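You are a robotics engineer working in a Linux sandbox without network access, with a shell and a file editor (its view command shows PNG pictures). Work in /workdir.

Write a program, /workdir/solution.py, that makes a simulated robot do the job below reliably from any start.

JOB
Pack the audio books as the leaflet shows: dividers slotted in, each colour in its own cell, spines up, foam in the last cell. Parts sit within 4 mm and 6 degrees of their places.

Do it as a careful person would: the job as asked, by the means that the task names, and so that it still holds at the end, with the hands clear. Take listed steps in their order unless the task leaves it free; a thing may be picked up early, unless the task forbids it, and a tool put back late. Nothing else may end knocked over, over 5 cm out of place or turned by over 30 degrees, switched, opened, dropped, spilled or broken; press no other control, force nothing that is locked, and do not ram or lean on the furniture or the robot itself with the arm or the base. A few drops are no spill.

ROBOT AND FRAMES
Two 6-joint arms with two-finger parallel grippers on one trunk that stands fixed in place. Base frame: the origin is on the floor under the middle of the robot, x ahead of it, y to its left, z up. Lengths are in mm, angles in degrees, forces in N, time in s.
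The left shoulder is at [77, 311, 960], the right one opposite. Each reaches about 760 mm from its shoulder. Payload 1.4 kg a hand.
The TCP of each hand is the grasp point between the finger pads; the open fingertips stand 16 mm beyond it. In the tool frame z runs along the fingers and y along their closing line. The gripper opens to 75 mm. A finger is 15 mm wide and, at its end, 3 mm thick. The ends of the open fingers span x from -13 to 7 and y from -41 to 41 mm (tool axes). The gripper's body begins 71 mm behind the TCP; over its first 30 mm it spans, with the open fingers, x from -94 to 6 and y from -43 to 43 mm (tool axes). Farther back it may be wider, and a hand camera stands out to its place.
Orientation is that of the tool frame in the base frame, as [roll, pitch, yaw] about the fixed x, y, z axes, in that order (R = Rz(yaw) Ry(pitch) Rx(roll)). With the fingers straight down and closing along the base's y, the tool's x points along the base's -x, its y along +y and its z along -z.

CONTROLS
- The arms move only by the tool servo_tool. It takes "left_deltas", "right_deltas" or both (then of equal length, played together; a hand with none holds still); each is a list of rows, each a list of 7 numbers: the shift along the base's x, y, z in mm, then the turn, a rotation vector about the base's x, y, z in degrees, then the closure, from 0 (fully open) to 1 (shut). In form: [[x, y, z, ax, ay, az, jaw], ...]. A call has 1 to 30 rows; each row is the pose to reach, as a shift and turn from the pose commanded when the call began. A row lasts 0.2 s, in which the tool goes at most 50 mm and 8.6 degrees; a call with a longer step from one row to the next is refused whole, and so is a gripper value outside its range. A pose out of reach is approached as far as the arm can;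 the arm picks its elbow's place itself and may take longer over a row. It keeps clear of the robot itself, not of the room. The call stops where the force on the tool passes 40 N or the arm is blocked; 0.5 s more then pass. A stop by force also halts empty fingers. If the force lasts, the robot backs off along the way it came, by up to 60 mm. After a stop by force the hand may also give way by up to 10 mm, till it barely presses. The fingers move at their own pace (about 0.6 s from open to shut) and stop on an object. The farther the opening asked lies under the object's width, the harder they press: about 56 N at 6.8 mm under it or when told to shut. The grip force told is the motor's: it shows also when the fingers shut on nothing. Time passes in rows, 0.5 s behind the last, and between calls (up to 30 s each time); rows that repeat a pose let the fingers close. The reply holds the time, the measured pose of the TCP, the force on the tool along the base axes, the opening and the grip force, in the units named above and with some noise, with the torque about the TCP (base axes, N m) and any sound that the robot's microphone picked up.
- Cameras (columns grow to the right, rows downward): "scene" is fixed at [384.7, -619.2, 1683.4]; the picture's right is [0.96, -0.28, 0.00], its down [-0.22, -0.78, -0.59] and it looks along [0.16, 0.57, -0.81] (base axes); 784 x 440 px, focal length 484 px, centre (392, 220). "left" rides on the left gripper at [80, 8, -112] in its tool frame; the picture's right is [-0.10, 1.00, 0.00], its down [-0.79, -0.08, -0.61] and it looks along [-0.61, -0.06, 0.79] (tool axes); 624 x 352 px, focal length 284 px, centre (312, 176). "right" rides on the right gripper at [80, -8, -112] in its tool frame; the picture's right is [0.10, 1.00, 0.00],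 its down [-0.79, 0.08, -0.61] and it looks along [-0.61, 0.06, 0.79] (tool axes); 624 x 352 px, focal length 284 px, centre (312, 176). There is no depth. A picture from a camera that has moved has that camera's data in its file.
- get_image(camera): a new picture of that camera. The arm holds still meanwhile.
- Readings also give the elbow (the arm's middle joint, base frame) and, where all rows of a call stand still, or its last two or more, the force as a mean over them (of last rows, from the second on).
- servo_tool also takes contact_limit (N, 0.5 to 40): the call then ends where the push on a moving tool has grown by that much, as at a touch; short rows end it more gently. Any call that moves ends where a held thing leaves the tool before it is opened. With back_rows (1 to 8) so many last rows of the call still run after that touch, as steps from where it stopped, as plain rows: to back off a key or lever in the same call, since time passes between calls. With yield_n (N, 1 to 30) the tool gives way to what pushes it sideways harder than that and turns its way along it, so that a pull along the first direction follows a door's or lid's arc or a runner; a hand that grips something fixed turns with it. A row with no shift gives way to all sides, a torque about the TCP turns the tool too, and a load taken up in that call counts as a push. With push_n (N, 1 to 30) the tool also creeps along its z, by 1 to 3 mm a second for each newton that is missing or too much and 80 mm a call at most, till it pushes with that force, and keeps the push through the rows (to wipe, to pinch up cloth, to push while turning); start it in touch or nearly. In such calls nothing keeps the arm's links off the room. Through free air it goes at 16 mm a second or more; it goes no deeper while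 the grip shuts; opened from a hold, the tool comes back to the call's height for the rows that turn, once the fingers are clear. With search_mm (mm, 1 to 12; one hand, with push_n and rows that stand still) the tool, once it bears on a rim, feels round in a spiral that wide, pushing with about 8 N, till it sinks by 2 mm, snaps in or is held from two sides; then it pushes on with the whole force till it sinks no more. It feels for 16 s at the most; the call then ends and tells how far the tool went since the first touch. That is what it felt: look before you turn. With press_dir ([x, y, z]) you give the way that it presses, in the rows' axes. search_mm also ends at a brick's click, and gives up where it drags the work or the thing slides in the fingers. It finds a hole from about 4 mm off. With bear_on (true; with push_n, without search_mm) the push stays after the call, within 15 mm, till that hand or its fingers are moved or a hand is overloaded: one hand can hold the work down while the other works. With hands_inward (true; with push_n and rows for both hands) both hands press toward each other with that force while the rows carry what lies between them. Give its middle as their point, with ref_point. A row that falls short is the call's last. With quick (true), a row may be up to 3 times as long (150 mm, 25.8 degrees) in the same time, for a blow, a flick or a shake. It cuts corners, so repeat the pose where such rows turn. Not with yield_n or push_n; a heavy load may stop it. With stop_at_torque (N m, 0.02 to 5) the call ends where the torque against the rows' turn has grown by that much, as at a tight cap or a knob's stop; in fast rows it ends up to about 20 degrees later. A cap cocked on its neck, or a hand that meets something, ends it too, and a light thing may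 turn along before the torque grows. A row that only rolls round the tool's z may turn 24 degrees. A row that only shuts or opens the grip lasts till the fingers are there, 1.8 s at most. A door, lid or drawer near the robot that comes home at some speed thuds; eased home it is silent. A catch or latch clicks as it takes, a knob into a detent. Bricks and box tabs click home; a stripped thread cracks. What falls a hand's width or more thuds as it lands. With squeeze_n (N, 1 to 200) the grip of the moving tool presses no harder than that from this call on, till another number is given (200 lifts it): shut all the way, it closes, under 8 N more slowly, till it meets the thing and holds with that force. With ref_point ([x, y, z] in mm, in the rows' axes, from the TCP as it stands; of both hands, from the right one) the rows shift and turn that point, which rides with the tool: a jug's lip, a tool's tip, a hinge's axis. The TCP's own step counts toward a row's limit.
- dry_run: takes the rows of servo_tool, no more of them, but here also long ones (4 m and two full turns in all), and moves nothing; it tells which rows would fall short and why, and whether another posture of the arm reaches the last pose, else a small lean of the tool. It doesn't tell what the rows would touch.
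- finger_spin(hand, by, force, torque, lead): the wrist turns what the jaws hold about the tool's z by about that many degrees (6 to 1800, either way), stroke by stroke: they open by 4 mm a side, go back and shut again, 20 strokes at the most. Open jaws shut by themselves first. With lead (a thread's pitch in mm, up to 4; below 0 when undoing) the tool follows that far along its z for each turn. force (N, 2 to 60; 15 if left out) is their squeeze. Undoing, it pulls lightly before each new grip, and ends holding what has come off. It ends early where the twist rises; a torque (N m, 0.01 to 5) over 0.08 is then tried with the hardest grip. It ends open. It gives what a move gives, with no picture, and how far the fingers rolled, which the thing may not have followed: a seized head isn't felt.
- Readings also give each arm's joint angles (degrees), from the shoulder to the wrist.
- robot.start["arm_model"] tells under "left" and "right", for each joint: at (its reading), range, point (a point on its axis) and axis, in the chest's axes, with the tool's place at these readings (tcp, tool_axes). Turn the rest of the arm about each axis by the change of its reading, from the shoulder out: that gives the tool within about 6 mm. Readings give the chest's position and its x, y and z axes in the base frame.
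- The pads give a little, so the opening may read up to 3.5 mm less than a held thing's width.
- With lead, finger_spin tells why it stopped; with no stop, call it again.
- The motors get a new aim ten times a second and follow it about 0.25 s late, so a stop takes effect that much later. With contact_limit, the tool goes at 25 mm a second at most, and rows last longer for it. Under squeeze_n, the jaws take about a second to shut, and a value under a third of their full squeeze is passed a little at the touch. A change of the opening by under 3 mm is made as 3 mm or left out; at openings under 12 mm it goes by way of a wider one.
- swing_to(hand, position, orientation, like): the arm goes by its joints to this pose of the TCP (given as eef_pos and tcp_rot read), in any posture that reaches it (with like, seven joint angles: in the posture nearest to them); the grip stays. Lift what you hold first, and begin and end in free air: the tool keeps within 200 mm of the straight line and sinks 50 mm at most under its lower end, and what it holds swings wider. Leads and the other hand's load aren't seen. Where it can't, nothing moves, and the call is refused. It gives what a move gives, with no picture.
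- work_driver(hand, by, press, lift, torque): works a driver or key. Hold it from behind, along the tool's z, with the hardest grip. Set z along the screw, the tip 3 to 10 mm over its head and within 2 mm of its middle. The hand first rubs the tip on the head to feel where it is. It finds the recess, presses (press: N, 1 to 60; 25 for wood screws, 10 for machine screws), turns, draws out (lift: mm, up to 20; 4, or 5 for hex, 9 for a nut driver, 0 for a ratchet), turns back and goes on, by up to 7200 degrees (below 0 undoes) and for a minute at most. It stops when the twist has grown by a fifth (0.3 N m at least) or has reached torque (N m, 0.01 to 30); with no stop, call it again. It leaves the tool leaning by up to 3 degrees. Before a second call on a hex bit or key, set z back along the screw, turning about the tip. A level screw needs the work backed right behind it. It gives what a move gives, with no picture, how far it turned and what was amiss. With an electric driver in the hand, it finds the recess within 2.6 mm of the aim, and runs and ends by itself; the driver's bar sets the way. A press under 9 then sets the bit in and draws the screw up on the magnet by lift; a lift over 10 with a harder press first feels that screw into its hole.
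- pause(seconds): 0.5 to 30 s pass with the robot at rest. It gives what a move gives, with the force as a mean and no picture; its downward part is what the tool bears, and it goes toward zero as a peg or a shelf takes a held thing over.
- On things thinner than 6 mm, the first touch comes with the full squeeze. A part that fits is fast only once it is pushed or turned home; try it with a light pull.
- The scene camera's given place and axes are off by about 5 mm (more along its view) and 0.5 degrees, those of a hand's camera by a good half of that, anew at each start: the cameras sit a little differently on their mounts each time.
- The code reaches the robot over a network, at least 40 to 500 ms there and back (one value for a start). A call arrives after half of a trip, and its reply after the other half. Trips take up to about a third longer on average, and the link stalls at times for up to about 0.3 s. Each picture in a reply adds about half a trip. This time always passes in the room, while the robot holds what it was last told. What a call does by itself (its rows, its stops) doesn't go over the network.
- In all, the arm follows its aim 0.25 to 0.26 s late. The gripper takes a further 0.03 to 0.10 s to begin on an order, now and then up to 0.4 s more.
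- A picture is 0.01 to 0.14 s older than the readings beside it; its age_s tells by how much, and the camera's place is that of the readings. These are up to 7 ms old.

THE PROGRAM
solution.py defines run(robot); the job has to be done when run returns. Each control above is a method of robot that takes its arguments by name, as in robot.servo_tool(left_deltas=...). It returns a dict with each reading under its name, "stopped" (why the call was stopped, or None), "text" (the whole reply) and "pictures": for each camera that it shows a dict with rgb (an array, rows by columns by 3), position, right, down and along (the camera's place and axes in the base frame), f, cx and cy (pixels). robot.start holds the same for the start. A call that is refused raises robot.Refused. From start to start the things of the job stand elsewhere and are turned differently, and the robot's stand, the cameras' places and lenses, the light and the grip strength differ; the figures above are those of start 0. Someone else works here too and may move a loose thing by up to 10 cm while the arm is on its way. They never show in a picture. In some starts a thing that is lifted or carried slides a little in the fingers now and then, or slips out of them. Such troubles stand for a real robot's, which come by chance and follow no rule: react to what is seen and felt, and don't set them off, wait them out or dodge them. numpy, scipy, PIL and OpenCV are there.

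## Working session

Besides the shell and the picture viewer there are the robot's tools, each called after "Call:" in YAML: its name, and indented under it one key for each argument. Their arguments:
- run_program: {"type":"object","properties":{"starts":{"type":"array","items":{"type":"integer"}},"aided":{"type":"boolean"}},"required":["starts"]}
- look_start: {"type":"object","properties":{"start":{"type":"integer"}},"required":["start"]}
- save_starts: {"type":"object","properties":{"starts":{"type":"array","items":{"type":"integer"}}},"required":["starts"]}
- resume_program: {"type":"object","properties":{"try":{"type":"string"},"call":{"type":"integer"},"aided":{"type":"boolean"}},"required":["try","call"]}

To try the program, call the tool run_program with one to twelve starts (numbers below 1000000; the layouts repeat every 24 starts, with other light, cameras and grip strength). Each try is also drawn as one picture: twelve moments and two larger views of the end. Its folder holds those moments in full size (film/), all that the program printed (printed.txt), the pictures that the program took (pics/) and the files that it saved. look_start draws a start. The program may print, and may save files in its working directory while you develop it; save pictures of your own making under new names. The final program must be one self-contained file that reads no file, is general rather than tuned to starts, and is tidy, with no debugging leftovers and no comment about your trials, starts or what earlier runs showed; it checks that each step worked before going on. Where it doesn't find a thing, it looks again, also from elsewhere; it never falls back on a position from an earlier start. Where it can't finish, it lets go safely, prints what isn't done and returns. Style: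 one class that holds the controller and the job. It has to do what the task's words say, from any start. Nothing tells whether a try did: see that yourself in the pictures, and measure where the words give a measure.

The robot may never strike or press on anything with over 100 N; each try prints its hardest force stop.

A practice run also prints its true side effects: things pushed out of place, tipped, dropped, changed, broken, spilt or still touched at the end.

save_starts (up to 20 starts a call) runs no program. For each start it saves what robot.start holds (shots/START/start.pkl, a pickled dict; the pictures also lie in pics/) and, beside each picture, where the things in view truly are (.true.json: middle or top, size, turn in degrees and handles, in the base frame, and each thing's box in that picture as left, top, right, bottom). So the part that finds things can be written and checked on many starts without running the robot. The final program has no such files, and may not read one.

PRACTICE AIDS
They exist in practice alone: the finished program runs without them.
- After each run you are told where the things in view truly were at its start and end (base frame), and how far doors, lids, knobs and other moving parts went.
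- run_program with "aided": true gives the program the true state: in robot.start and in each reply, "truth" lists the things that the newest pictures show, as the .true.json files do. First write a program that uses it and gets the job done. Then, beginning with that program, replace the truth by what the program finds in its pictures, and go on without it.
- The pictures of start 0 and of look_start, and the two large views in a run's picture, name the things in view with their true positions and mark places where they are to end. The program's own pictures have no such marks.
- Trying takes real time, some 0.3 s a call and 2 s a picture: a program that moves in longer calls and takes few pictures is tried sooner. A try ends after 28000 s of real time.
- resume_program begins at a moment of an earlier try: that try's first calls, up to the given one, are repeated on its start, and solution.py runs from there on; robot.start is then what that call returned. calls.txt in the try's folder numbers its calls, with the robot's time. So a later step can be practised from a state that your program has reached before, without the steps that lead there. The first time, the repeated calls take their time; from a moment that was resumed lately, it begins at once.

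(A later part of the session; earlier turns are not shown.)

```bash
cd /workdir && cat src/c_survey.py src/c_tsearch.py
```

```text
    # ------------------------------------------------------------ finding things

    def overview(self):
        """A scene picture of the whole work area, put together from several poses of the arms."""
        area = np.array([(x, y, TABLE + 30) for x in range(280, 800, 25) for y in range(-380, 500, 25)])
        whole = self.snap(self.scene)
        pixels = project(whole, apply(inverse(self.frame(self.scene)), area))
        for _ in range(4):
            unseen = pixels[look_up(whole.hidden[None], pixels)]
            if len(unseen) < 0.03 * len(area):
                break
            for arm in self.arms:
                if not look_up(self.arm_mask(whole, arm, self.frame(arm), arm.angles)[None], unseen).any():
                    continue
                options = [hand_pose((x, arm.side * y, 1010), arm.side * azimuth, tilt)
                           for x, y, azimuth, tilt in ((250, 480, 0, 0), (300, 130, -20, 0), (290, 300, 0, 0),
                                                       (480, 440, 0, 25), (480, 150, -20, 25))]
                hiding = [look_up(self.arm_mask(whole, arm, hand, self.solve(arm, hand)[0])[None], unseen).sum()
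                          for hand in options]
                self.travel(arm, self.within_reach(arm, options[np.argmin(hiding)]))
            view = self.snap(self.scene)
            fresh = whole.hidden & ~view.hidden
            whole.rgb[fresh], whole.hidden[fresh] = view.rgb[fresh], False
        return prepared(whole)

    @staticmethod
    def tint(view, kind):
        """How well each pixel's colour suits wood, foam, card or a cassette's colour."""
        rgb = blurred(view.rgb, 1)
        light = np.log(rgb.mean(2) / np.percentile(rgb[~view.hidden].mean(1), 85) + 0.01)
        shade, level, spread, give = LOOKS.get(kind) or (SHADES[kind], -0.4, 0.3, 0.9)
        miss = np.sum((hue(rgb) - hue(shade)) ** 2, axis=2) / spread ** 2 + ((light - level) / give) ** 2
        return 0.5 * np.exp(-0.5 * miss) * ~view.hidden

    def best_place(self, view, thing, xs, ys, yaws, tint=None, free=None):
        """Where a thing standing on the table fits a picture best, and how well."""
        places, scores = self.sweep(view, thing, xs, ys, yaws, tint)
        if free is not None:
            scores = np.where(free(places), scores, -1)
        x, y, yaw = places[scores.argmax()]
        return pose((x, y, TABLE), (0, 0, yaw)), scores.max()

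    def find_rack(self, view, arm):
        """Adds the rack on this arm's side, with the parts that stand in it."""
        cassettes, dividers = rack_slots(arm.side)
        full = np.vstack([rack_shape(arm.side)[:1]]
                         + [part_shape("cassette") + (x, y, BOARD) for x, y in cassettes]
                         + [part_shape("cross")[:1] + (x, y, BOARD) for x, y in dividers])
        rack = self.add_thing("rack", full, None, pose(), np.zeros(6))
        place, score = self.best_place(view, rack, range(300, 620, 4), arm.side * np.arange(130, 480, 4), (-4, 0, 4))
        self.reset(rack, None, place, STANDING * 10)
        rack.shape, rack.name, rack.lost = rack_shape(arm.side), arm.name + " rack", score < 0.15
        self.racks.append(rack)
        for x, y in cassettes:
            self.add_part("cassette", rack, (x, y, BOARD), (0.7, 0.5, 0.1, 0.4, 0.05, 0.3))
        for x, y in dividers:
            self.add_part("cross", rack, (x, y, BOARD), (1.0, 0.6, 0.1, 3.0, 0.05, 0.3))

    def add_part(self, kind, parent, position, spread):
        part = self.add_thing(kind, part_shape(kind), parent, pose(position), spread)
        part.colour, part.hues, part.grip, part.failed, part.suspect = kind, [], None, [], False
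        part.cell, part.spot, part.lanes = None, None, (0, 0)
        self.parts.append(part)
        return part

    def find_box(self, view):
        self.box = self.add_thing("box", box_shape(), None, pose(), np.zeros(6))
        place, score = self.best_place(view, self.box, range(330, 790, 6), range(-170, 260, 6), range(-90, 90, 4),
                                       self.tint(view, "box"))
        self.reset(self.box, None, place, STANDING * 10)
        self.box.lost = score < 0.35

    def check(self, view, holder):
        """Measures the box or a rack with what is in it."""
        if self.measure(view, self.family(holder)) < MATCH - 0.05:
            self.lose(holder)
            raise Trouble(f"the {holder.name} isn't where it was")

    def find_again(self, holder):
        """Looks around the last place of the box or a rack: in the scene picture, then with the hands' cameras."""
        x, y, yaw = self.ground(holder)
        around = np.arange(-130, 131, 5)
        whole = Record(kind=holder.kind, parent=None, place=pose(), states=self.certain, shape=np.vstack(
            [holder.shape] + [np.sort(apply(self.relative(part, holder), corners(part.shape)), axis=0)[None, [0, -1]]
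                              for part in self.family(holder)[1:]]))
        for arm in (None, *self.arms):
            if arm is not None:
                self.park(self.other(arm))
            view = self.overview() if arm is None else self.look_at(arm, np.array([x, y]), distance=380)
            place, _ = self.best_place(view, whole, x + around, y + around, yaw + np.arange(-45, 46, 3))
            self.reset(holder, None, place, STANDING * 8)
            try:
                self.check(view, holder)
                arm = self.nearest_arm(place[:, 3])
                self.park(self.other(arm))
                return self.check(self.look_at(arm, place[:, 3]), holder)
            except Trouble:
                self.back_off()
        self.reset(holder, None, pose((x, y, TABLE), (0, 0, yaw)), np.zeros(6))
        holder.lost = True
        raise Trouble(f"the {holder.name} isn't found")

    def find_holders(self):
        for holder in (*self.racks, self.box):
            if holder.lost:
                self.find_again(holder)

    def holder_under(self, place):
        """The rack or box over which a pose lies, if any."""
        return next((holder for holder in (*self.racks, self.box)
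                     if clearance(self.ground(holder), footprint(holder.shape), (*place[:2, 3], 0), (0, 0)) < 0), None)

    def find_foam(self, view):
        """Finds the foam block standing on the table or on a rack. If it isn't seen, it is searched for later."""
        def free(places):
            return np.min([clearance(places, footprint(self.foam.shape), self.ground(other), footprint(other.shape))
                           for other in [self.box] + self.parts[:-1]], axis=0) > -8

        place, score = self.best_place(view, self.foam, range(300, 800, 5), range(-300, 380, 5),
                                       range(-90, 90, 10), self.tint(view, "foam"), free)
        rack = self.holder_under(place)
        self.reset(self.foam, None, moved(place, (0, 0, BOARD * bool(rack))), (8, 8, 2, 0.1, 0.1, 6))
        self.attach(self.foam, rack)
        if score < 0.3:
            self.lose(self.foam)

    def note_colours(self, view):
        solids = [(self.relative(thing, view.camera), thing.shape) for thing in self.known()]
        length, _, height = SIZES["cassette"]
        spine = [(x, y, height) for x in np.linspace(4 - length / 2, length / 2 - 4, 20) for y in (-5, -2, 2, 5)]
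        ends = list(itertools.product((-length / 2, length / 2), (-4, 0, 4), np.linspace(25, height - 4, 10)))
        for part in self.parts:
            if part.kind == "cassette":
                points = apply(self.relative(part, view.camera), spine + ends)
                points = points[points[:, 2] > 25]
                depth = cast(np.zeros(3), points / points[:, 2:], solids)[0]
                pixels = project(view, points[np.abs(depth - points[:, 2]) < 1])
                column, row = np.rint(pixels[look_up(~view.hidden[None], pixels)]).astype(int).T
                part.hues += list(hue(view.rgb[row, column]))

    def sort_colours(self):
        """Names the cassettes' colours, two of each. Lettering and glare make many samples pale."""
        cassettes = [part for part in self.parts if part.kind == "cassette"]
        names, costs = list(SHADES) * 2, []
        for part in cassettes:
            if len(part.hues) < 20:
                raise Trouble("a cassette's colour isn't seen")
            hues = np.array(part.hues)
            strong = np.median(hues[np.argsort(np.linalg.norm(hues, axis=1))[len(hues) // 2:]], axis=0)
            costs.append([np.sum((strong - hue(SHADES[name])) ** 2) for name in names])
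        for part, column in zip(cassettes, linear_sum_assignment(costs)[1]):
            part.colour, part.name = names[column], names[column] + " cassette"

    def comb_evidence(self, view, part):
        """How much better the comb's shape fits a divider than a cross divider's."""
        matches = []
        for kind in ("comb", "cross"):
            part.shape = part_shape(kind)
            matches.append(self.fit(view, [part], least=np.inf))
        return np.nan_to_num(matches[0] - matches[1])

    def survey(self):
        """Finds everything in the scene picture, then lets each hand learn its errors on it."""
        self.mean, self.covariance = (each.copy() for each in self.prior)
        self.things, self.parts, self.racks = [], [], []
        view = self.overview()
        for arm in self.arms:
            self.find_rack(view, arm)
        self.find_box(view)
        self.find_holders()
        self.foam = self.add_part("foam", None, (0, 0, 0), np.zeros(6))
        self.find_foam(view)
        if self.fit(view, self.standing(), least=0.3) >= 0.3:
            self.note_colours(view)
        votes = {part: 0.0 for part in self.parts if part.kind == "cross"}
        for arm, rack in zip(self.arms, self.racks):
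            self.park(self.other(arm))
            x, y, _ = self.ground(rack)
            seen = 0
            for ahead, inward, height, azimuth, tilt in ((-115, 0, 250, 0, 0), (-90, 120, 200, -25, 8),
                                                         (-40, 190, 220, 15, 15), (0, 60, 210, 60, 20)):
                view = self.look_from(arm, hand_pose((x + ahead, y - arm.side * inward, TABLE + height),
                                                     -arm.side * azimuth, tilt))
                if self.measure(view, self.standing()) >= MATCH:
                    seen += 1
                    self.note_colours(view)
                    for part in votes:
                        votes[part] += self.comb_evidence(view, part) if part.parent is rack else 0
            if seen < 2:
                raise Trouble(f"the {arm.name} hand's camera doesn't recognise the table")
        comb = max(votes, key=votes.get)
        comb.kind, comb.colour, comb.shape = "comb", "comb", part_shape("comb")
        for part in votes:
            part.name = part.kind + " divider"
        self.sort_colours()

    # ------------------------------------------------------------ searching for a part that has fallen or was moved

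    def search(self, part):
        """Looks for a part around its last place, then all over the table, and at last for a half hidden one."""
        last, clear = self.frame(part), SIZES[part.kind][0]
        rounds = [(last[:3, 3], spread, clear) for spread in (40, 85)]
        rounds += [(self.ground(holder) + (ahead, 0, 0), 85, 1.6 * clear + 20)
                   for ahead in (0, 190) for holder in (*self.racks, self.box)]
        for centre, spread, least in [*rounds, (last[:3, 3], 25, 80)]:
            if self.locate(part, self.search_views(part, centre), centre, heading(last), spread) > least:
                return self.attach(part, self.holder_under(self.frame(part)))
            self.reset(part, None, last, np.zeros(6))
            part.lost = True
        raise Postponed(f"the {part.name} isn't found")

    def search_views(self, part, centre):
        """Pictures of a place from three sides, in which the known things are recognised."""
        arm, views = self.nearest_arm(centre), []
        self.park(self.other(arm))
        for turn in np.array([-55, 55, 0, -30, 30]) + self.random.uniform(-8, 8, 5):
            view = self.look_at(arm, centre, turn)
            if not self.measure(view, self.standing()) < MATCH - 0.05:
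                view.camera = Record(kind="camera", name=arm.name, parent=None, place=self.frame(arm.camera),
                                     states=self.certain)
                views.append(view)
            if len(views) == 3:
                return views
        for holder in (*self.racks, self.box):
            if holder.match < MATCH:
                self.lose(holder)
        raise Trouble(f"the things around the {part.name} aren't where they were")

    def add_evidence(self, view, part):
        """Adds to a view the depth of the known things, and the colour and edges that they don't explain."""
        things, shape = self.standing(), view.hidden.shape
        rows, columns = np.mgrid[:shape[0]:2, :shape[1]:2]
        rays = np.c_[(np.c_[columns.ravel(), rows.ravel()] - view.centre) / view.focal, np.ones(rows.size)]
        hits = cast(np.zeros(3), rays, [(self.relative(thing, view.camera), thing.shape) for thing in things])
        depth, solid, face = (cv2.resize(each.reshape(rows.shape), shape[::-1], interpolation=cv2.INTER_NEAREST)
                              for each in (np.minimum(hits[0], 2000), hits[1], hits[2]))
        view.depth = (depth + np.array([-4 if thing in self.parts else 5 for thing in things])[solid]) * ~view.hidden
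        view.tint = 2 * self.tint(view, part.colour)
        for number in np.unique(solid[~view.hidden]):
            region = (solid == number) & ~view.hidden
            wooden = number >= 0 and things[number] not in self.parts
            view.tint[region] -= min(np.percentile(view.tint[region], 45 if wooden else 80), 0.85)
        view.tint = np.maximum(view.tint, -0.1) - 0.15
        expected = cv2.morphologyEx((3 * solid + face).astype(np.int16), cv2.MORPH_GRADIENT, np.ones((3, 3))) > 0
        weight = 1 - 0.6 * np.minimum(2 * blurred(expected.astype(np.float32), 1.5), 1)
        view.novel = [np.minimum(maps, maps * weight) - 0.05 for maps in (view.coarse, view.fine)]

    def relief(self, centre):
        """Heights of the known things around a place, in 2 mm cells: of their cores, and with a margin."""
        heights = np.full((1, 300, 300), TABLE, np.float32)
        for thing in self.standing():
            for cuboid in thing.shape:
                points = apply(self.frame(thing), corners(cuboid[None]))
                cells, mask = np.rint((points[:, :2] - centre[:2]) / 2 + 150), np.zeros((300, 300), np.uint8)
                cv2.fillConvexPoly(mask, cv2.convexHull(cells.astype(np.int32)), 1)
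                heights[0] = np.maximum(heights[0], mask * points[:, 2].max())
        maps = np.array([cv2.erode(heights[0], np.ones((3, 3))), cv2.dilate(heights[0], np.ones((5, 5)))])
        return Record(maps=maps - TABLE, corner=centre[:2] - 300)

    @staticmethod
    def gaps_below(relief, size, places):
        """How far a block is above the cores and above the margins of what is under it."""
        points = edge_points(np.outer((-0.5, 0.5), size)[None], 7).point.astype(np.float32)
        points = points @ places[:, :3, :3].swapaxes(1, 2).astype(np.float32) + places[:, None, :3, 3]
        cells = (points[..., :2] - relief.corner) / 2
        return [np.min(points[..., 2] - look_up(relief.maps, cells, layer), axis=1) - TABLE for layer in (0, 1)]

    def pose_scores(self, views, size, places, fine=False):
        """How well a block of this size suits the views at each pose of its middle, by colour and by edges."""
        faces, edges = face_points(size, 16), edge_points(np.outer((-0.5, 0.5), size)[None], 13)
        scores = np.zeros(len(places))
        for view in views:
            matrices = (inverse(self.frame(view.camera)) @ places).astype(np.float32)
            turns, shifts = matrices[:, :3, :3].swapaxes(1, 2), matrices[:, None, :3, 3]
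            eyes = -shifts @ matrices[:, :3, :3]
            points = faces.point.astype(np.float32) @ turns + shifts
            pixels, depths = project(view, points), np.maximum(points[..., 2], 100)
            areas = np.maximum(np.sum((eyes - faces.point) * faces.area, axis=2), 0) * view.focal ** 2 / depths ** 3
            seen = depths < look_up(view.depth[None], pixels)
            scores += np.sum(seen * areas * look_up(view.tint[None], pixels), axis=1) / 15
            points = edges.point.astype(np.float32) @ turns + shifts
            pixels = project(view, points)
            tangents = project(view, points + edges.along.astype(np.float32) @ turns) - pixels
            layers = direction_layer(tangents.reshape(-1, 2) @ [[0, 1], [-1, 0]]).reshape(len(places), -1)
            outline = ((eyes - edges.point) * edges.normals > 0).sum(2)
            seen = (100 < points[..., 2]) & (points[..., 2] < look_up(view.depth[None], pixels))
            scores += 13 * np.sum(seen * np.array([0, 1, 0.4])[outline] * np.linalg.norm(tangents, axis=2)
                                  * look_up(view.novel[int(fine)], pixels, layers), axis=1)
        return scores

    def drawn_poses(self, relief, size, centre, yaw, spread, count=4000):
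        """Random poses of a block's middle around a place, resting on whatever is there."""
        def mixed(shares, *choices):
            return np.choose(self.random.choice(len(shares), count, p=shares), choices)

        anyhow, about = self.random.uniform(-90, 90, (3, count)), self.random.normal(size=(3, count))
        angles = np.c_[mixed((0.3, 0.3, 0.4), 0, 90, anyhow[0]),
                       mixed((0.5, 0.45, 0.05), 0, 10 * about[1], anyhow[1]),
                       mixed((0.3, 0.3, 0.4), yaw + 2 * about[2], yaw + 15 * about[2], anyhow[2])]
        around = mixed((0.3, 0.7), 12, spread)[:, None] * self.random.normal(size=(count, 2))
        places = poses(np.c_[centre[:2] + around, np.zeros(count)], Rotation.from_euler("xyz", angles, degrees=True))
        places[:, 2, 3] = -mixed((0.6, 0.4), *self.gaps_below(relief, size, places))
        return places

    def likeliest_pose(self, views, size, centre, yaw, spread):
        """The pose of a block's middle and its score: the best of many drawn ones, improved step by step."""
        relief = self.relief(centre)
        places = [self.drawn_poses(relief, size, centre, yaw, spread) for _ in range(10)]
        scores = np.concatenate([self.pose_scores(views, size, part) for part in places])
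        places = np.vstack(places)[np.argsort(-scores)]
        for step, kept in zip(np.geomspace(7, 0.5, 16), np.geomspace(200, 20, 16).astype(int)):
            noise = step * self.random.normal(size=(kept, 30, 6)) * (self.random.uniform(size=(kept, 30, 6)) < 0.5)
            noise[:, 0], noise = 0, noise.reshape(-1, 6)
            trials = np.repeat(places[:kept], 30, axis=0) @ poses(
                noise[:, :3], Rotation.from_rotvec(noise[:, 3:] * 2 / size[[2, 0, 0]]))
            cores, margins = self.gaps_below(relief, size, trials)
            trials[:, 2, 3] += np.maximum(-cores - 3, 0) - np.maximum(margins - 3, 0)
            scores = self.pose_scores(views, size, trials, step < 1.3).reshape(kept, -1)
            places = trials[np.arange(kept) * 30 + scores.argmax(1)][np.argsort(-scores.max(1))]
        return places[0], scores.max()

    def locate(self, part, views, centre, yaw, spread):
        """Finds a part's pose in the views, and which of its long edges is its top. Returns how well it shows."""
        size = np.array(SIZES[part.kind])
        for view in views:
            self.add_evidence(view, part)
        middle, score = self.likeliest_pose(views, size, centre, yaw, spread)
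        ways = [middle @ pose(turn=(roll, 0, 0)) @ pose((0, 0, -size[2] / 2)) for roll in (0, 180)]
        place = max(ways, key=lambda way: self.marks_seen(part, views, way) + 0.3 * way[2, 2])
        self.reset(part, None, place, (2, 2, 2, 2, 1, 1))
        matches = [self.fit(view, [part]) for view in views]
        middle = self.frame(part) @ pose((0, 0, size[2] / 2))
        score = min(score, self.pose_scores(views, size, middle[None], fine=True)[0] + 30)
        away = np.linalg.norm(middle[:2, 3] - centre[:2])
        return score - max(away - 1.5 * spread, 0) - 200 * max(1.15 - np.nansum(matches), 0)

    def marks_seen(self, part, views, place):
        """How much the picture on a cassette's face, or a divider's slots, stand out where this pose has them."""
        length, thickness, height = SIZES[part.kind]
        plain = [(x, z) for x in np.linspace(3 - length / 2, length / 2 - 3, 12) for z in (3, height - 3)]
        marks = {"cassette": itertools.product(range(15, 47, 5), range(12, 60, 6)), "foam": plain,
                 "comb": itertools.product((-PITCH, 0, PITCH), range(28, 46, 2)),
                 "cross": itertools.product((0,), range(3, 22))}[part.kind]
        marks, contrasts = list(marks), [0]
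        for view in views:
            matrix = inverse(self.frame(view.camera)) @ place
            eye = apply(inverse(matrix), (0, 0, 0))
            face, colours = np.sign(eye[1]), []
            for spots in (plain, marks):
                points = apply(matrix, [(face * x, face * thickness / 2, z) for x, z in spots])
                pixels = project(view, points)
                seen = np.maximum(points[:, 2], 25) < look_up(view.depth[None], pixels)
                column, row = np.rint(pixels[seen]).astype(int).T
                colours.append(view.features[row, column])
            if min(map(len, colours)) > 6:
                unlike = np.linalg.norm(colours[1] - np.median(colours[0], axis=0), axis=1)
                contrasts.append(np.tanh(unlike / 0.6).mean() * abs(eye[1]) / np.linalg.norm(eye))
        return sum(contrasts) * (part.kind != "foam")
```

```bash
cd /workdir && cat src/d_move.py src/e_box.py
```

```text
    # ------------------------------------------------------------ moving

    PLAY = np.array([0.2, 0.86, 0.47, 0.36, 0.35, 0.28])  # how far a moving joint trails its command
    SAG = np.array([0, -0.14, 0, -0.1, 0, 0])
    JITTER = np.array([0.14, 0.3, 0.6, 0.54, 0.26, 0.26])  # smaller steps get only a part of the lead

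    def send(self, arm, aims, pace=40.0, rest=1, **options):
        """Runs through commanded poses in straight lines and rests some rows. Returns whether all rows were run."""
        rows, last = [], arm.command
        for aim in aims:
            step = offset(last, aim).reshape(2, 3)
            count = int(np.max(np.linalg.norm(step, axis=1) / (pace, min(6.5, pace / 2)))) + 1
            rows += [moved(last, *step * k / count) for k in range(1, count + 1)]
            last = aim
        rows += [last] * rest
        for first in range(0, len(rows), 30):
            batch, before = rows[first:first + 30], arm.reading
            reply = self.robot.servo_tool(**self.deltas(arm, batch), **options)
            for each in self.arms:
                self.take_reading(each, reply)
            arm.command = batch[-1]
            if reply["stopped"]:
                arm.command, arm.trim = arm.reading, np.zeros(6)
            load, loose = self.load(arm), "left the tool" in reply["text"]
            if load and (loose or arm.width < 0.4 * arm.held):
                self.lose(load)
                back = (before - arm.reading)[:2, 3]
                load.place[:2, 3] += back * min(1, OVERRUN / (np.linalg.norm(back) + 1))
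                raise Trouble(f"the {load.name} slipped out of the fingers")
            if loose:
                return False
            if reply["stopped"]:
                raise Trouble(f"the {arm.name} hand ran into something")
            if "as far as" in reply["text"]:
                self.anchor(arm)
                return False
        return True

    def anchor(self, arm):
        """After a row that fell short, the commanded pose isn't known. This commands one just within reach."""
        arm.command, arm.trim = moved(arm.reading, 6 * self.inward(arm, arm.reading)), np.zeros(6)
        turn = Rotation.from_matrix(arm.command[:3, :3]).as_euler("xyz", degrees=True)
        try:
            self.take_reading(arm, self.robot.swing_to(hand=arm.name, position=arm.command[:3, 3].tolist(),
                                                       orientation=turn.tolist(), like=arm.posture))
        except self.robot.Refused:
            arm.command = arm.reading

    @staticmethod
    def inward(arm, hand):
        """The level direction from a hand's pose to its shoulder."""
        way = (arm.pivots[0] - hand[:3, 3]) * (1, 1, 0)
        return way / np.linalg.norm(way)

    @staticmethod
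    def deltas(arm, poses):
        closure = np.clip(1 - arm.opening / OPENING, 0, 1)
        rows = [[*offset(arm.command, each), closure] for each in poses]
        return {arm.name + "_deltas": np.round(rows, 3).tolist()}

    def drive(self, arm, aims, pace=40.0, rest=1):
        """Takes the hand through poses as they are read. Each joint is led by as much as it trails."""
        commands, last = [], arm.reading
        for aim in aims:
            rates = self.jacobian(arm, self.solve(arm, aim)[0])
            steps = np.linalg.lstsq(rates, offset(last, aim), rcond=None)[0]
            lead = rates @ (self.SAG + self.PLAY * np.clip(steps / self.JITTER, -1, 1)) + arm.trim
            commands += [moved(each, lead[:3], lead[3:]) for each in (last, aim)]
            last = aim
        return self.send(arm, commands, pace, rest)

    def shift(self, arm, step, pace=8.0):
        self.drive(arm, [moved(arm.reading, step)], pace)

    def set_jaws(self, arm, opening, **options):
        """Opens or shuts the fingers. A part that turns between them can end the call before they are there."""
        arm.opening = opening
        for _ in range(3):
            if self.send(arm, [arm.command], **options):
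                break

    def travel(self, arm, goal, opening=OPENING, askew=0.0):
        """Goes to a true pose: up to a safe height, across (turned askew, if asked), and down.

        An empty hand takes this opening.
        """
        if not self.load(arm):
            arm.opening = opening
        start, end, aims = self.frame(arm), self.as_read(arm, goal), []
        if np.abs(offset(start, goal) * (1, 1, 0, 2, 2, 2)).max() > 22:
            ends = [self.as_read(arm, self.lifted(arm, hand)) for hand in (start, goal)]
            first, last = (self.solve(arm, aim)[0] for aim in ends)
            shares = np.linspace(0, 1, 2 + int(np.abs(last - first).max() / 30))[1:-1]
            for share in (0.1, 0.45, 0.8) if askew else shares:
                angles = first + share * (last - first)
                hand = self.true_pose(arm, angles, self.chain(arm, angles)[0], self.mean[arm.states])
                aims.append(self.as_read(arm, self.lifted(arm, moved(hand, turn=(0, 0, askew)))))
            low = [self.headroom(arm, hand) > 5 for hand in (start, goal)]
            aims = ends[:1] * int(low[0]) + aims + ends[1:] * int(low[1])
        for skipped in range(len(aims) + 1):
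            arrived = self.drive(arm, aims[skipped:] + [end], rest=5)
            if arrived or self.headroom(arm, self.frame(arm)) > 20 + SLIDE * bool(self.load(arm)):
                break
        miss = offset(arm.reading, end)
        if np.abs(miss).max() > (45 if arrived else 25):
            raise Trouble(f"the {arm.name} hand can't go where it should")
        if arrived and np.abs(miss).max() > 7:
            arm.command = moved(arm.command, -miss[:3], -miss[3:])
            self.drive(arm, [end], rest=3)

    def headroom(self, arm, hand):
        """How far this pose has to be raised for the hand and its load to pass over everything."""
        points = [apply(hand, np.vstack(hand_hulls(arm.opening)))]
        points += [apply(hand @ self.relative(part, arm), corners(part.shape)) - (0, 0, SLIDE)
                   for part in self.family(arm)[1:]]
        return CRUISE - np.vstack(points)[:, 2].min()

    def lifted(self, arm, hand):
        """This pose at the safe height or above, and as much nearer as the arm needs there."""
        return self.within_reach(arm, moved(hand, (0, 0, max(self.headroom(arm, hand), 0))), spare=2)

    def rise(self, arm, least=0.0):
        """Goes up to the safe height, and at least this far. It goes straight as far as the arm can."""
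        hand = self.frame(arm)
        height = max(self.headroom(arm, hand) + 5, least)
        if height > 5:
            self.glide(arm, [self.within_reach(arm, moved(hand, (0, 0, up)), spare=0)
                             for up in (min(0.8 * height, 50), height)], pace=12)

    def settle(self, arm, goal, across, other, point=(0, 0, 0)):
        """Corrects the hand in free air till a point of it is near its place: across the fingers, and otherwise."""
        target, scatter = self.as_read(arm, goal), np.repeat((1.5, 0.3), 3)
        for leeway in np.linspace(1, 2, 12):
            miss = np.abs(apply(inverse(target) @ arm.reading, point) - point) / (other, across, other)
            if max(miss.max(), np.abs(offset(arm.reading, target)[3:]).max() / 0.6) < leeway:
                return
            if not self.drive(arm, [target], pace=8):
                break
            step = offset(arm.reading, target)
            change = 0.7 * step - 0.5 * np.clip(step, -scatter, scatter)
            arm.trim = np.clip(arm.trim + change, -10 * scatter, 10 * scatter)
        if np.abs(offset(arm.reading, target)).max() > 6:
            arm.trim = np.zeros(6)
            raise Trouble(f"the {arm.name} hand doesn't get to its place")

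    def glide(self, arm, goals, pace=5.0):
        """Goes through true poses. Returns by how much the hand stays over the last one."""
        correction = self.as_read(arm, goals[-1]) @ inverse(goals[-1])
        self.drive(arm, [correction @ goal for goal in goals], pace)
        return self.frame(arm)[2, 3] - goals[-1][2, 3]

    def push(self, arm, goal, tolerance=0.0, point=(0, 0, 0), tries=4, pace=5.0):
        """Goes to a pose against resistance: each try adds to the command what is still missing."""
        target = self.as_read(arm, goal)
        for _ in range(tries):
            step = offset(arm.reading, target)
            self.send(arm, [moved(arm.command, step[:3], step[3:])], pace)
            if np.all(np.abs(apply(arm.reading, point) - apply(target, point)) < tolerance):
                break

    def wiggle(self, arm, point, shift, turn, sink):
        """Circles and turns about a point of the hand, wider and wider, while bearing down."""
        centre, aims = apply(arm.reading, point), []
        for k in range(1, 15):
            size, angle = min(k / 10, (14 - k) / 2, 1), k * 2 * np.pi / 5
            step = (size * shift * np.cos(angle), size * shift * np.sin(angle), -sink * min(k / 3, 1))
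            swivel = (0, 0, size * turn * np.sin(k * np.pi / 2))
            aims.append(pose(centre + step, swivel) @ pose(-centre) @ arm.reading)
        self.drive(arm, aims)

    def can_run(self, arm, goals):
        """Asks the robot whether the hand can pass through these true poses."""
        correction = arm.reading @ inverse(self.frame(arm))
        reply = self.robot.dry_run(**self.deltas(arm, [correction @ goal for goal in goals]))
        return "short" not in reply["text"]

    def distance(self, points, thing):
        """About how near these points come to a thing."""
        local = apply(inverse(self.frame(thing)), points)[:, None]
        return np.maximum(thing.shape[:, 0] - local, local - thing.shape[:, 1]).max(2).min(initial=np.inf)

    def room_for(self, points, ignored=None):
        """The least distance from these points to the table and to all things but one."""
        low = points[points[:, 2] < CRUISE + 30]
        return min(points[:, 2].min() - TABLE,
                   *(self.distance(low, thing) for thing in self.standing() if thing is not ignored))

    def other(self, arm):
        return self.arms[arm is self.arms[0]]

    def nearest_arm(self, point):
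        return min(self.arms, key=lambda arm: (bool(self.load(arm)), np.linalg.norm(arm.pivots[0, :2] - point[:2])))

    def within_reach(self, arm, hand, spare=6):
        """This pose in the air, drawn as much nearer as the arm needs, and lower where it is high up."""
        for _ in range(20):
            if self.joint_slack(arm, hand) > spare:
                break
            hand = moved(hand, 10 * self.inward(arm, hand) - (0, 0, 4 * (self.headroom(arm, hand) < -30)))
        return hand

    def look_from(self, arm, hand):
        self.travel(arm, self.within_reach(arm, hand))
        return self.snap(arm.camera)

    def look_at(self, arm, point, turn=0.0, distance=300.0):
        """A picture of a place, with the hand turned aside from the arm's direction."""
        x, y = point[:2] - arm.pivots[0, :2]
        tilt = np.clip((np.hypot(x, y) - 430) / 8, 0, 35) + abs(turn) / 5
        hand = hand_pose((*point[:2], TABLE + 25), np.degrees(np.arctan2(y, x)) + turn, tilt)
        hand = hand @ pose((0.42 * distance - 80, 0, 112 - 0.91 * distance))
        return self.look_from(arm, moved(hand, (0, 0, max(self.headroom(arm, hand) + 20, 0))))

    def stand_by(self, arm, part=None, visited=None):
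        """Takes a hand beside the box, from where its camera sees a face of the part that the other one packs.

        It is parked instead if the other hand is too near that post, or is about to visit a point too near it.
        """
        spot = part.spot * (1, 0.6) if part else (0, 0)
        azimuth = -arm.side * (48 if part and part.kind == "comb" else 88)
        post = pose((*apply(self.frame(self.box), (*spot, 0))[:2], TABLE), (0, 0, azimuth))
        post = self.within_reach(arm, post @ hand_pose((-228, 0, 235), 0, 32))
        busy = [self.frame(self.other(arm))[1, 3]] + ([] if visited is None else [visited[1]])
        if min(arm.side * (post[1, 3] - np.array(busy))) < 175:
            self.park(arm)
        elif np.abs(offset(self.frame(arm), post)).max() > 25:
            self.travel(arm, post)

    def park(self, arm):
        place = hand_pose((270, arm.side * 440, 1000))
        if np.abs(offset(self.frame(arm), place)).max() > 25:
            self.travel(arm, place)

    def back_off(self):
        """Takes both hands straight up, out of whatever they are in."""
        for arm in self.arms:
            if self.load(arm) is self.box is not None:
                self.lose(self.box)
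            if arm.opening == 0 and not self.load(arm):
                self.set_jaws(arm, min(max(arm.width, arm.held) + 16, OPENING))
            self.rise(arm)

    def persist(self, step, *arguments, tries=4):
        """Runs a step, and after trouble backs off and runs it again."""
        for attempt in range(1, tries + 1):
            try:
                if attempt > 1:
                    self.back_off()
                return step(*arguments)
            except (Trouble, self.robot.Refused, ValueError) as trouble:
                if attempt == tries or isinstance(trouble, Postponed):
                    raise Trouble(str(trouble)) from None
                print("Trying again:", trouble)

    # ------------------------------------------------------------ bringing the box within reach

    def work_place(self):
        """Between the racks, as near the robot and its middle as the room there allows."""
        left, right = (self.ground(rack) for rack in self.racks)
        spare = RACK_HALF[1] + BOX_HALF[1] + 18
        return np.array([max((left[0] + right[0]) / 2 - 45, 410), np.clip(0, right[1] + spare, left[1] - spare), 0])

    def box_route(self, goal):
        """Poses that take the box to the goal, clear of other things and no farther out than it stands."""
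        start, count = self.ground(self.box), 4000
        shares = np.sort(self.random.uniform(size=(count, 2, 1)), axis=1)
        detours = self.random.normal(size=(count, 2, 3)) * (35, 30, 15) * np.linspace(0, 1.3, count)[:, None, None]
        nodes = [np.tile(start, (count, 1)), *(start + shares * (goal - start) + detours).swapaxes(0, 1),
                 np.tile(goal, (count, 1))]
        ways = np.concatenate([np.linspace(a, b, 8, axis=1) for a, b in zip(nodes, nodes[1:])], axis=1)
        gaps = np.min([clearance(ways, BOX_HALF, self.ground(thing), footprint(thing.shape))
                       for thing in self.standing() if thing.parent is None and thing is not self.box], axis=0)
        turn = np.radians(ways[..., 2])
        extent = np.abs(np.cos(turn)) * BOX_HALF[0] + np.abs(np.sin(turn)) * BOX_HALF[1]
        far, near = ways[..., 0] + extent, ways[..., 0] - extent
        beyond = np.maximum(far - np.maximum(far[:, :1], far[:, -1:] + 40),
                            np.minimum(near[:, :1], near[:, -1:]) - near)
        lengths = np.linalg.norm(np.diff(ways, axis=1) * (1, 1, 2), axis=2)
        tolls = 1 + np.maximum(30 - gaps, 0) ** 2 / 50 + np.maximum(beyond, 0) ** 2 / 10
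        best = np.sum(tolls[:, 1:] * lengths, axis=1).argmin()
        run = np.r_[0, np.cumsum(lengths[best])]
        marks = np.linspace(0, run[-1], int(run[-1] / 35) + 2)
        route = np.transpose([np.interp(marks, run, column) for column in ways[best].T])
        return [pose((x, y, TABLE), (0, 0, yaw)) for x, y, yaw in route]

    def wall_grip(self, poses):
        """The hand and its grip on a wall with which the box gets farthest along these poses."""
        middle = np.array(BOX_HALF) - (WALL + LINER) / 2
        spots = [(x, side * middle[1], 0) for x in (-75, -25, 25, 75) for side in (-1, 1)]
        spots += [(side * middle[0], y, 90) for y in (-58, -20, 20, 58) for side in (-1, 1)]
        options = []
        for arm, (x, y, way), back in itertools.product(self.arms, spots, (0, 180)):
            for tilt in (10, 20, 30, 38, 45):
                grip = hand_pose((x, y, RIM - 24 + finger_drop(tilt)), way + back, tilt)
                if self.load(arm) or not self.reaches(arm, moved(poses[0] @ grip, (0, 0, 55))):
                    continue
                steps = len(list(itertools.takewhile(
                    lambda place: self.reaches(arm, moved(place @ grip, (0, 0, 25))), poses)))
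                options.append((steps - tilt / 60 - np.hypot(x, y) / 100, steps, arm, grip))
        for _, steps, arm, grip in sorted(options, key=lambda option: -option[0])[:40]:
            hands = [place @ grip for place in poses[:steps]]
            swept = [apply(hand, hand_points(44)) for hand in hands[::2] + hands[-1:]]
            if (steps > 1 and self.room_for(np.vstack(swept), self.box) > 5
                    and self.can_run(arm, [moved(hands[0], (0, 0, 55)), *hands, moved(hands[-1], (0, 0, 55))])):
                return arm, grip, steps
        return None

    def bring_box(self, leeway):
        """Slides the box to the work place, with as many grips as that takes and as its walls allow."""
        for _ in range(6):
            self.find_holders()
            if abs(self.ground(self.box)[2]) > 90 and self.label_side is None:
                self.reframe(self.box, pose(turn=(0, 0, 180)))
            goal = self.work_place()
            if np.all(np.abs(self.ground(self.box) - goal) < leeway):
                return
            poses = self.box_route(goal)
            choice = self.wall_grip(poses)
            if choice is None:
                return
            arm, grip, steps = choice
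            self.park(self.other(arm))
            self.slide_box(arm, grip, poses[:steps])

    def slide_box(self, arm, grip, poses):
        self.travel(arm, moved(poses[0] @ grip, (0, 0, 55)), 44)
        self.check(self.snap(arm.camera), self.box)
        hand = self.frame(self.box) @ grip
        self.settle(arm, moved(hand, (0, 0, 34)), 3, 4)
        if self.glide(arm, [hand]) > 12 or not abs(self.close(arm) - WALL - LINER) < 4:
            self.lose(self.box)
            raise Trouble("the fingers missed the box's wall")
        self.attach(self.box, arm)
        grip, middle = inverse(self.box.place), self.box.place[:3, 3]
        for place in poses[1:]:
            self.push(arm, place @ grip, 4, middle, tries=5 if place is poses[-1] else 1, pace=10)
        x, y, yaw = self.ground(self.box)
        self.reset(self.box, None, pose((x, y, TABLE), (0, 0, yaw)), STANDING * 7)
        self.drive(arm, [arm.reading])
        self.set_jaws(arm, 44)
        self.rise(arm, 60)
        view = self.look_from(arm, hand_pose((x - 90, y + arm.side * 40, TABLE + 215), -arm.side * 10, 12))
        self.check(view, self.box)

    def read_label(self):
        """Notes on which end of the box its grey label is: -1 for the one that faces the robot."""
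        self.bring_box(leeway=(9, 9, 3))
        arm = self.arms[0]
        self.stand_by(self.other(arm))
        x, y, yaw = self.ground(self.box)
        view = self.look_from(arm, hand_pose((x - 120, y + 20, TABLE + 170), yaw, 8))
        self.check(view, self.box)
        warmth = []
        for ys in (np.linspace(-35, 35, 15), np.r_[-80:-58:3, 58:80:3]):
            points = [(-BOX_HALF[0], y, z) for y in ys for z in range(26, 40, 3)]
            pixels = project(view, apply(self.relative(self.box, arm.camera), points))
            warmth.append(np.median(look_up(hue(view.rgb).sum(2)[None], pixels)))
        self.label_side = -1 if warmth[0] < warmth[1] - 0.2 else 1
```

```bash
cd /workdir && cat src/f_take.py
```

```text
    # ------------------------------------------------------------ taking parts

    def close(self, arm, squeeze=200):
        """Shuts the fingers and returns the width of what is between them."""
        self.set_jaws(arm, 0, squeeze_n=squeeze)
        arm.held = arm.width
        return arm.width

    def packing_slack(self, arm, part, grip):
        """The arm's slack on the way into the part's place with this grip."""
        way = self.way_in(part, arm)
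        places = way.over, way.level[-1], self.goal(part, arm)
        return min(self.slack(arm, self.frame(self.box) @ place @ grip) for place in places)

    def top_grips(self, part, arm, leans=(0,), fits=((BITE, 19),)):
        """Grips over a part's top edge, each with its cost and whether it serves for packing the part."""
        size = SIZES[part.kind]
        ends = [(end * (size[0] / 2 - 12), tilt) for end in (-1, 1) for tilt in (5, 20, 35)]
        for along, tilt in (*SPOTS[part.kind], *ends):
            slack = -9
            if (along, tilt) in SPOTS[part.kind]:
                slack = self.packing_slack(arm, part, top_grip(size, along, tilt)[0])
            for turn, lean, (bite, spare) in itertools.product((0, 180), leans, fits):
                steep = abs(lean) > (20 if part.kind == "foam" else 45)
                serves = slack > -1 and bite > 10 and not steep
                hand, opening = top_grip(size, along, tilt, lean, bite, spare)
                cost = tilt + 2 * abs(lean) + 5 * (BITE - bite) + 3 * (19 - spare)
                yield Record(arm=arm, turn=pose(turn=(0, 0, turn)), side=pose(), size=size, roll=0, lean=lean,
                             slant=steep * lean * (0.6 if part.kind == "foam" else 1),
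                             bite=bite, hand=hand, opening=opening, serves=serves, source=None,
                             cost=cost + (8 * max(7 - slack, 0) if serves else 150))

    @staticmethod
    def other_grips(part, arm):
        """Grips on a part that has fallen over. They leave room for the other hand to take it by its top."""
        alongs, fits = (0, -30, 30), ((16, 19), (9, 8))
        if part.kind in DIVIDERS:
            alongs, fits = (0, -30, 30, -55, 55), ((14, 19), (14, 8), (8, 8), (2, 19), (2, 8))
        for roll, along, tilt, turn in itertools.product((90, -90, 180), alongs, range(0, 41, 8), (0, 180)):
            side, size = rolled(part.kind, roll)
            for bite, spare in fits:
                hand, opening = top_grip(size, along, tilt, 0, bite, spare)
                yield Record(arm=arm, turn=pose(turn=(0, 0, turn)), side=side, size=size, roll=roll, lean=0, slant=0,
                             bite=bite, hand=hand, opening=opening, serves=False, source=None,
                             cost=280 + (2 + 4 * (bite < 8)) * tilt + abs(along) + 5 * (BITE - bite) - spare)

    def choose_grip(self, part):
        """The plainest grip on the part where it is. One that also serves for packing it is preferred."""
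        place, options, best = self.frame(part), [], None
        leans = (12, 22, 30, 38, *{"cassette": (), "foam": (44, 50)}.get(part.kind, (50, 60)))
        for arm in self.arms:
            options += self.top_grips(part, arm, (0, *leans, *np.negative(leans)),
                                      ((BITE, 19), (BITE, 8), (12, 8), (7, 8)))
            options += self.other_grips(part, arm)
        for option in options:
            option.style = option.arm.name, option.roll, np.sign(option.lean), option.bite
            option.cost += 20 * part.failed.count(option.style) ** 2
        for option in sorted(options, key=lambda option: option.cost):
            if best and option.cost >= best.cost:
                break
            arm, width, block_ = option.arm, option.size[1], place @ option.turn @ option.side
            hand = block_ @ option.hand
            if hand[2, 2] > -0.4 or block_[2, 2] < 0.25:
                continue
            shape = hand_points(option.opening)
            room = self.room_for(apply(hand, shape), part)
            slack = self.slack(arm, hand) if room > 0 else 0
            if slack > 0:
                slack = min(slack, self.slack(arm, moved(hand, (0, 0, 90))) + 2)
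                room = min(room, *(self.room_for(apply(self.over(part, option, up, option.turn), shape), part)
                                   for up in (20, 55)),
                           *(self.room_for(apply(hand, hand_points(gap)), part) + 1
                             for gap in np.arange(min(width, option.opening - 8), option.opening, 8)))
            option.cost += 8 * max(7 - slack, 0) + 10 * max(2.5 - room, 0)
            if (min(slack, room) > 0 and (not best or option.cost < best.cost)
                    and (not option.roll or self.plan_handover(part, arm, option.side @ option.hand, width))):
                best = option
        return best

    def take(self, part):
        """Picks a part up from where it stands or lies."""
        choice = self.choose_grip(part)
        if choice is None:
            freed = self.drag(part) or self.make_room(part)
            self.lose(part)
            raise (Trouble if freed else Postponed)(f"the {part.name} can't be gripped where it is")
        arm, holder = choice.arm, part.parent
        self.reframe(part, choice.turn)
        self.stand_by(self.other(arm), part, self.ground(part))
        self.travel(arm, self.over(part, choice, 55), choice.opening)
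        self.loosen(part, (0.5, 0.3, 0.1, 0.3, 0.1, 0.2) if holder else (2, 2, 1, 1, 0.5, 1))
        view = self.snap(arm.camera)
        # A poor match is put down to the holder first and, once that has been found again, to the part.
        if holder and not part.suspect:
            part.suspect = True
            self.check(view, holder)
        else:
            self.measure(view, self.family(holder) if holder else self.standing())
        part.suspect = False
        if part.match < 0.3:
            self.lose(part)
            raise Trouble(f"the {part.name} isn't where it was")
        lean = np.degrees(np.arcsin(self.frame(part)[2, 1]))
        if part.kind in DIVIDERS and abs(lean) < 11 and choice.opening > 20 and not choice.lean:
            # The fingers right a divider that leans in its slot: held slanting, it jams between the rails.
            self.reframe(part, pose((0, 0, 7), (-lean, 0, 0)) @ pose((0, 0, -7)))
        choice.source = self.frame(part)
        try:
            self.line_up(part, choice)
            self.grip(part, choice)
            self.lift(part, holder)
        except Trouble:
            part.failed += [choice.style] * (not part.lost)
            self.lose(part)
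            raise

    def lift(self, part, holder):
        """Lifts a gripped part. If the hand stays too low, the part is stuck in its holder, and is put back."""
        arm, start = part.parent, self.frame(part.parent)
        self.rise(arm)
        if part.kind in DIVIDERS and holder and self.headroom(arm, self.frame(arm)) > 18:
            self.glide(arm, [start])
            self.lose(holder)
            raise Trouble(f"the {part.name} is stuck in the {holder.name}")

    def drag(self, part):
        """Draws a part that lies flat to where there is more room, with the fingertips pressed on it.

        Returns whether there was such a place.
        """
        place, (_, thickness, height) = self.frame(part), SIZES[part.kind]
        if abs(place[2, 1]) < 0.9:
            return False
        top = apply(place, (0, np.sign(place[2, 1]) * thickness / 2, height / 2))
        arm, points = self.nearest_arm(top), apply(place, edge_points(part.shape, 8).point)
        x, y = top[:2] - arm.pivots[0, :2]
        hands = [hand_pose(top + (0, 0, finger_drop(tilt)), np.degrees(np.arctan2(y, x)) + turn, tilt)
                 for tilt in range(0, 61, 10) for turn in (0, -30, 30, -60, 60)]
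        hands = [hand for hand in hands if self.reaches(arm, moved(hand, (0, 0, 40)), 3)
                 and self.room_for(apply(hand, hand_points(8)), part) > 2]
        edge = min(points[:, 0].min(), *(self.ground(rack)[0] - RACK_HALF[0] for rack in self.racks))
        tight = min(self.room_for(points + (0, 0, 3), part), 0) - 1

        def merit(step):
            far = max(np.linalg.norm(top[:2] + step[:2] - arm.pivots[0, :2]) - 520, 0)
            return min(self.room_for(points + step + (0, 0, 30), part), 30) - far / 3 - np.linalg.norm(step) / 25

        def free(step):
            return (points[:, 0].min() + step[0] >= edge and self.room_for(points + step + (0, 0, 3), part) > tight
                    and self.room_for(apply(hands[0], hand_points(8)) + step, part) > 1
                    and self.reaches(arm, moved(hands[0], step), 3))

        steps = [step for angle in np.radians(np.arange(0, 360, 15)) if hands for step in itertools.takewhile(
            free, np.outer(np.arange(12, 190, 12), (np.cos(angle), np.sin(angle), 0)))]
        step = max(steps, key=merit, default=np.zeros(3))
        if merit(step) < merit(np.zeros(3)) + 3:
            return False
        self.park(self.other(arm))
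        self.travel(arm, moved(hands[0], (0, 0, 40)), 8)
        self.settle(arm, moved(hands[0], (0, 0, 15)), 4, 4)
        self.reset(part, None, moved(place, step), np.zeros(6))
        part.lost = True
        self.glide(arm, [moved(hands[0], (0, 0, -PRESS)), moved(hands[0], step - (0, 0, PRESS)),
                         moved(hands[0], step + (0, 0, 15))], pace=6)
        self.rise(arm)
        return True

    def make_room(self, part):
        """Sets aside a part of a later step that keeps the fingers from this one. Returns whether there was one."""
        points = apply(self.frame(part), edge_points(part.shape, 5).point)
        later = ("cassette", "foam") if part.kind in DIVIDERS else ("foam",)
        costs = {other: self.distance(points, other) for other in self.standing()
                 if other.kind in later and other is not part}
        neighbours = [other for other in costs if costs[other] < 30 and self.choose_grip(other)]
        for other in neighbours:
            other.lost = True
            choice = self.choose_grip(part)
            other.lost = False
            costs[other] += choice.cost if choice else 1000
        if neighbours:
            self.persist(self.clear_away, min(neighbours, key=costs.get))
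        return bool(neighbours)

    def clear_away(self, part):
        if part.lost:
            self.search(part)
        if part.parent not in self.arms:
            self.take(part)
        self.set_down(part)

    def over(self, part, choice, distance, turn=np.eye(4)):
        """The hand's pose at this distance before a grip. A steeply leaning hand comes in slanting."""
        slant = np.radians(choice.slant)
        way = distance * np.array([0, -np.sin(slant), np.cos(slant)])
        return self.frame(part) @ turn @ choice.side @ pose(way) @ choice.hand

    def line_up(self, part, choice):
        """Brings the open fingers exactly in front of a part that has just been measured."""
        across = np.clip((choice.opening - choice.size[1]) / 7, 0.7, 1.8)
        self.settle(choice.arm, self.over(part, choice, max(choice.bite, min(BITE, choice.size[2])) + 7), across, 3)

    def shortfall(self, part, choice):
        return (inverse(choice.side) @ self.relative(choice.arm, part) - choice.hand)[2, 3]

    def grip(self, part, choice):
        """Takes the open fingers down around a part, and shuts them."""
        arm, width = choice.arm, choice.size[1]
        self.glide(arm, [self.over(part, choice, -4 * (choice.bite < 5))])
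        if self.shortfall(part, choice) > 7:
            self.wiggle(arm, np.zeros(3), 3, 0, 8)
        if self.shortfall(part, choice) > 8:
            raise Trouble(f"the fingers don't get down to the {part.name}")
        if choice.slant:
            # Steeply leaning fingers pinch the part's top edge, and turn the part to suit them as they rise.
            self.close(arm, 8 if part.kind == "foam" else 10)
            self.shift(arm, (0, 0, 40), pace=4)
            part.place = moved(part.place, (0, 0, 40))
        squeeze = 30 if part.kind == "foam" else 20 if choice.roll else 200
        if not 0.3 * width < self.close(arm, squeeze) < width + 3:
            raise Trouble(f"the fingers missed the {part.name}")
        self.attach(part, arm)
        part.grip = choice
        if choice.roll:
            return self.loosen(part, (1, 2, 2, 4, 2, 2), inverse(part.place)[:3, 3])
        hand = inverse(part.place)
        tilt = np.degrees(np.arctan2(hand[0, 2], np.hypot(hand[1, 2], hand[2, 2])))
        spread = np.array([0.7, 0.25, 0.7, 0.3, 0.5, 0.2]) + abs(choice.lean) / 38 * np.array([3, 0.5, 6, 3, 3, 1])
        self.reset(part, arm, inverse(hand_pose(hand[:3, 3] * (1, 0, 1), 0, tilt)), spread, axes=[1, 3, 5])

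    def plan_handover(self, part, giver, grip, width):
        """A grip for the other hand, and a pose in the air where it can take the part from this grip."""
        taker, own = self.other(giver), apply(grip, hand_points(width + 10))
        for choice in sorted(self.top_grips(part, taker), key=lambda option: option.cost):
            hands = [choice.turn @ pose((0, 0, up)) @ choice.hand for up in (0, 25, 90)]
            if part.kind in DIVIDERS and not choice.serves:
                break
            if min(gap_to_hand(apply(inverse(hand), own), choice.opening) for hand in hands) < 8:
                continue
            count = 3000
            places = poses(self.random.uniform((330, -130, 0), (520, 130, 0), (count, 3)),
                           Rotation.from_quat(self.random.normal(size=(count, 4))))
            points = np.vstack([apply(hand, np.vstack(hand_hulls(OPENING))) for hand in (grip, hands[0])]
                               + [corners(part.shape)])
            places[:, 2, 3] = CRUISE + SLIDE - (places[:, 2, :3] @ points.T).min(1)
            wrists = [places @ hand @ (0, 0, -200, 1) for hand in (grip, hands[0])]
            apart = giver.side * (wrists[0][:, 1] - wrists[1][:, 1])
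            lowest = np.minimum(*(wrist[:, 2] for wrist in wrists))
            facing = np.minimum(*(-(places @ hand)[:, 0, 0] + (places @ hand)[:, 0, 2] for hand in (grip, hands[0])))
            places = places[(apart > 150) & (lowest > CRUISE + 80) & (facing > 0)][:40]
            slacks = [min(self.slack(giver, place @ grip), self.slack(taker, place @ hands[0]),
                          self.slack(taker, place @ hands[2]) + 4) for place in places]
            if max(slacks, default=0) > 10:
                return choice, places[np.argmax(slacks)]
        return None

    def hand_over(self, part):
        """Passes a part to the other hand, which takes it by its top edge."""
        giver, taker = part.parent, self.other(part.parent)
        self.park(taker)
        self.measure_load(part, self.snap(giver.camera))
        plan = self.plan_handover(part, giver, self.relative(giver, part), giver.width)
        if plan is None:
            self.set_down(part)
            raise Trouble(f"the {part.name} can't be passed to the other hand")
        choice, place = plan
        self.travel(giver, place @ self.relative(giver, part))
        self.reframe(part, choice.turn)
        try:
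            self.travel(taker, self.over(part, choice, 90), choice.opening)
            self.loosen(giver, (3, 3, 3, 1, 1, 1))
            for height in (60, 40):
                self.glide(taker, [self.over(part, choice, height)], pace=10)
                self.measure_load(part, self.snap(giver.camera))
                if not self.measure_load(part, self.snap(taker.camera)) >= MATCH:
                    raise Trouble(f"the {taker.name} hand doesn't see the {part.name} in the other")
            self.line_up(part, choice)
            self.grip(part, choice)
        except Trouble:
            self.withdraw(taker, choice.opening)
            raise
        self.withdraw(giver, min(giver.width + 25, OPENING))

    def withdraw(self, arm, opening):
        """Opens a hand in the air, draws it back along its fingers and parks it."""
        self.set_jaws(arm, opening)
        self.shift(arm, -55 * self.frame(arm)[:3, 2])
        self.park(arm)

    def free_places(self, part):
        """Where a held part may be put: between the rails of the racks' divider slots, or on the bare table."""
        arm, (length, width, _) = part.parent, part.grip.size
        lanes = [self.frame(rack) @ pose((x, side * 87, BOARD)) for rack, side in zip(self.racks, (1, -1))
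                 for x in (-55, 0, 55) if width < 20 and abs(x) + length / 2 < 120]
        x, y, _ = self.ground(self.box)
        spots = np.array([(x + ahead, y + aside, -arm.side * yaw) for ahead in range(-60, 230, 10)
                          for aside in range(-170, 171, 10) for yaw in (0, 30, 60)])
        left, right = (self.ground(rack)[1] for rack in self.racks)
        gaps = np.min([clearance(spots, (length / 2, width / 2), self.ground(thing), footprint(thing.shape))
                       for thing in self.standing() if thing.parent is None], axis=0)
        costs = np.linalg.norm(spots[:, :2] - arm.pivots[0, :2], axis=1) - 6 * np.minimum(gaps, 32)
        costs += 3 * np.abs(spots[:, 2])
        free = (gaps > 20) & (right + RACK_HALF[1] < spots[:, 1]) & (spots[:, 1] < left - RACK_HALF[1])
        places = [pose((x, y, TABLE), (0, 0, yaw)) for x, y, yaw in spots[free][np.argsort(costs[free])]] + lanes
        return [place @ inverse(part.grip.side) for place in places]

    def put_aside(self, part, opening):
        """Lowers a held part onto a free place, or else back to where it was, and opens the fingers this far."""
        arm, grip = part.parent, self.relative(part.parent, part)
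        points = np.vstack([apply(grip, hand_points(opening)), edge_points(part.shape, 5).point])
        place = next((place for place in self.free_places(part)
                      if self.room_for(apply(place, points) + (0, 0, 5)) > 1
                      and min(self.slack(arm, moved(place @ grip, (0, 0, up))) for up in (0, 60)) > 6),
                     part.grip.source)
        if place is None:
            raise Trouble(f"there is no room to set the {part.name} down")
        holder = self.holder_under(place)
        place = inverse(self.frame(holder)) @ place
        self.stand_by(self.other(arm), visited=(self.frame(holder) @ place)[:3, 3])
        self.travel(arm, moved(self.frame(holder) @ place @ grip, (0, 0, 90)))
        view = self.snap(arm.camera)
        for each in (*self.racks, self.box):
            self.check(view, each)
        self.measure_load(part, view, slide=2.0)
        hand = self.frame(holder) @ place @ self.relative(arm, part)
        self.settle(arm, moved(hand, (0, 0, 26)), 2, 4)
        self.glide(arm, [moved(hand, (0, 0, -2))], pace=4)
        self.reset(part, holder, place, (3, 2, 1, 1, 0.3, 1))
        self.set_jaws(arm, opening)

    def set_down(self, part):
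        arm = part.parent
        self.put_aside(part, min(part.grip.size[1] + 20, OPENING))
        self.rise(arm)

    def regrip(self, part):
        """Rests a divider on its edge and shifts the fingers on it. It would fall over if it were let go."""
        arm = part.parent
        self.put_aside(part, 12)
        self.grip(part, min(self.top_grips(part, arm), key=lambda option: option.cost))
        self.rise(arm)

    def well_held(self, part):
        """Whether the grip on a part serves for packing it, as the part now sits between the fingers."""
        hand = self.relative(part.parent, part)
        bite = SIZES[part.kind][2] - apply(hand, hand_hulls(0)[0])[:, 2].min()
        return (part.grip.serves and bite > 7 and abs(hand[0, 2] - part.grip.hand[0, 2]) < 0.25
                and self.packing_slack(part.parent, part, hand) > -4)

    def fetch(self, part):
        """Gets a part into a hand, in a grip that serves for packing it."""
        for _ in range(4):
            if part.parent not in self.arms:
                self.take(part)
            if self.well_held(part):
                return
            if part.grip.roll:
                self.hand_over(part)
            elif part.kind in DIVIDERS:
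                self.regrip(part)
            else:
                self.set_down(part)
        raise Trouble(f"no grip on the {part.name} serves for packing it")
```

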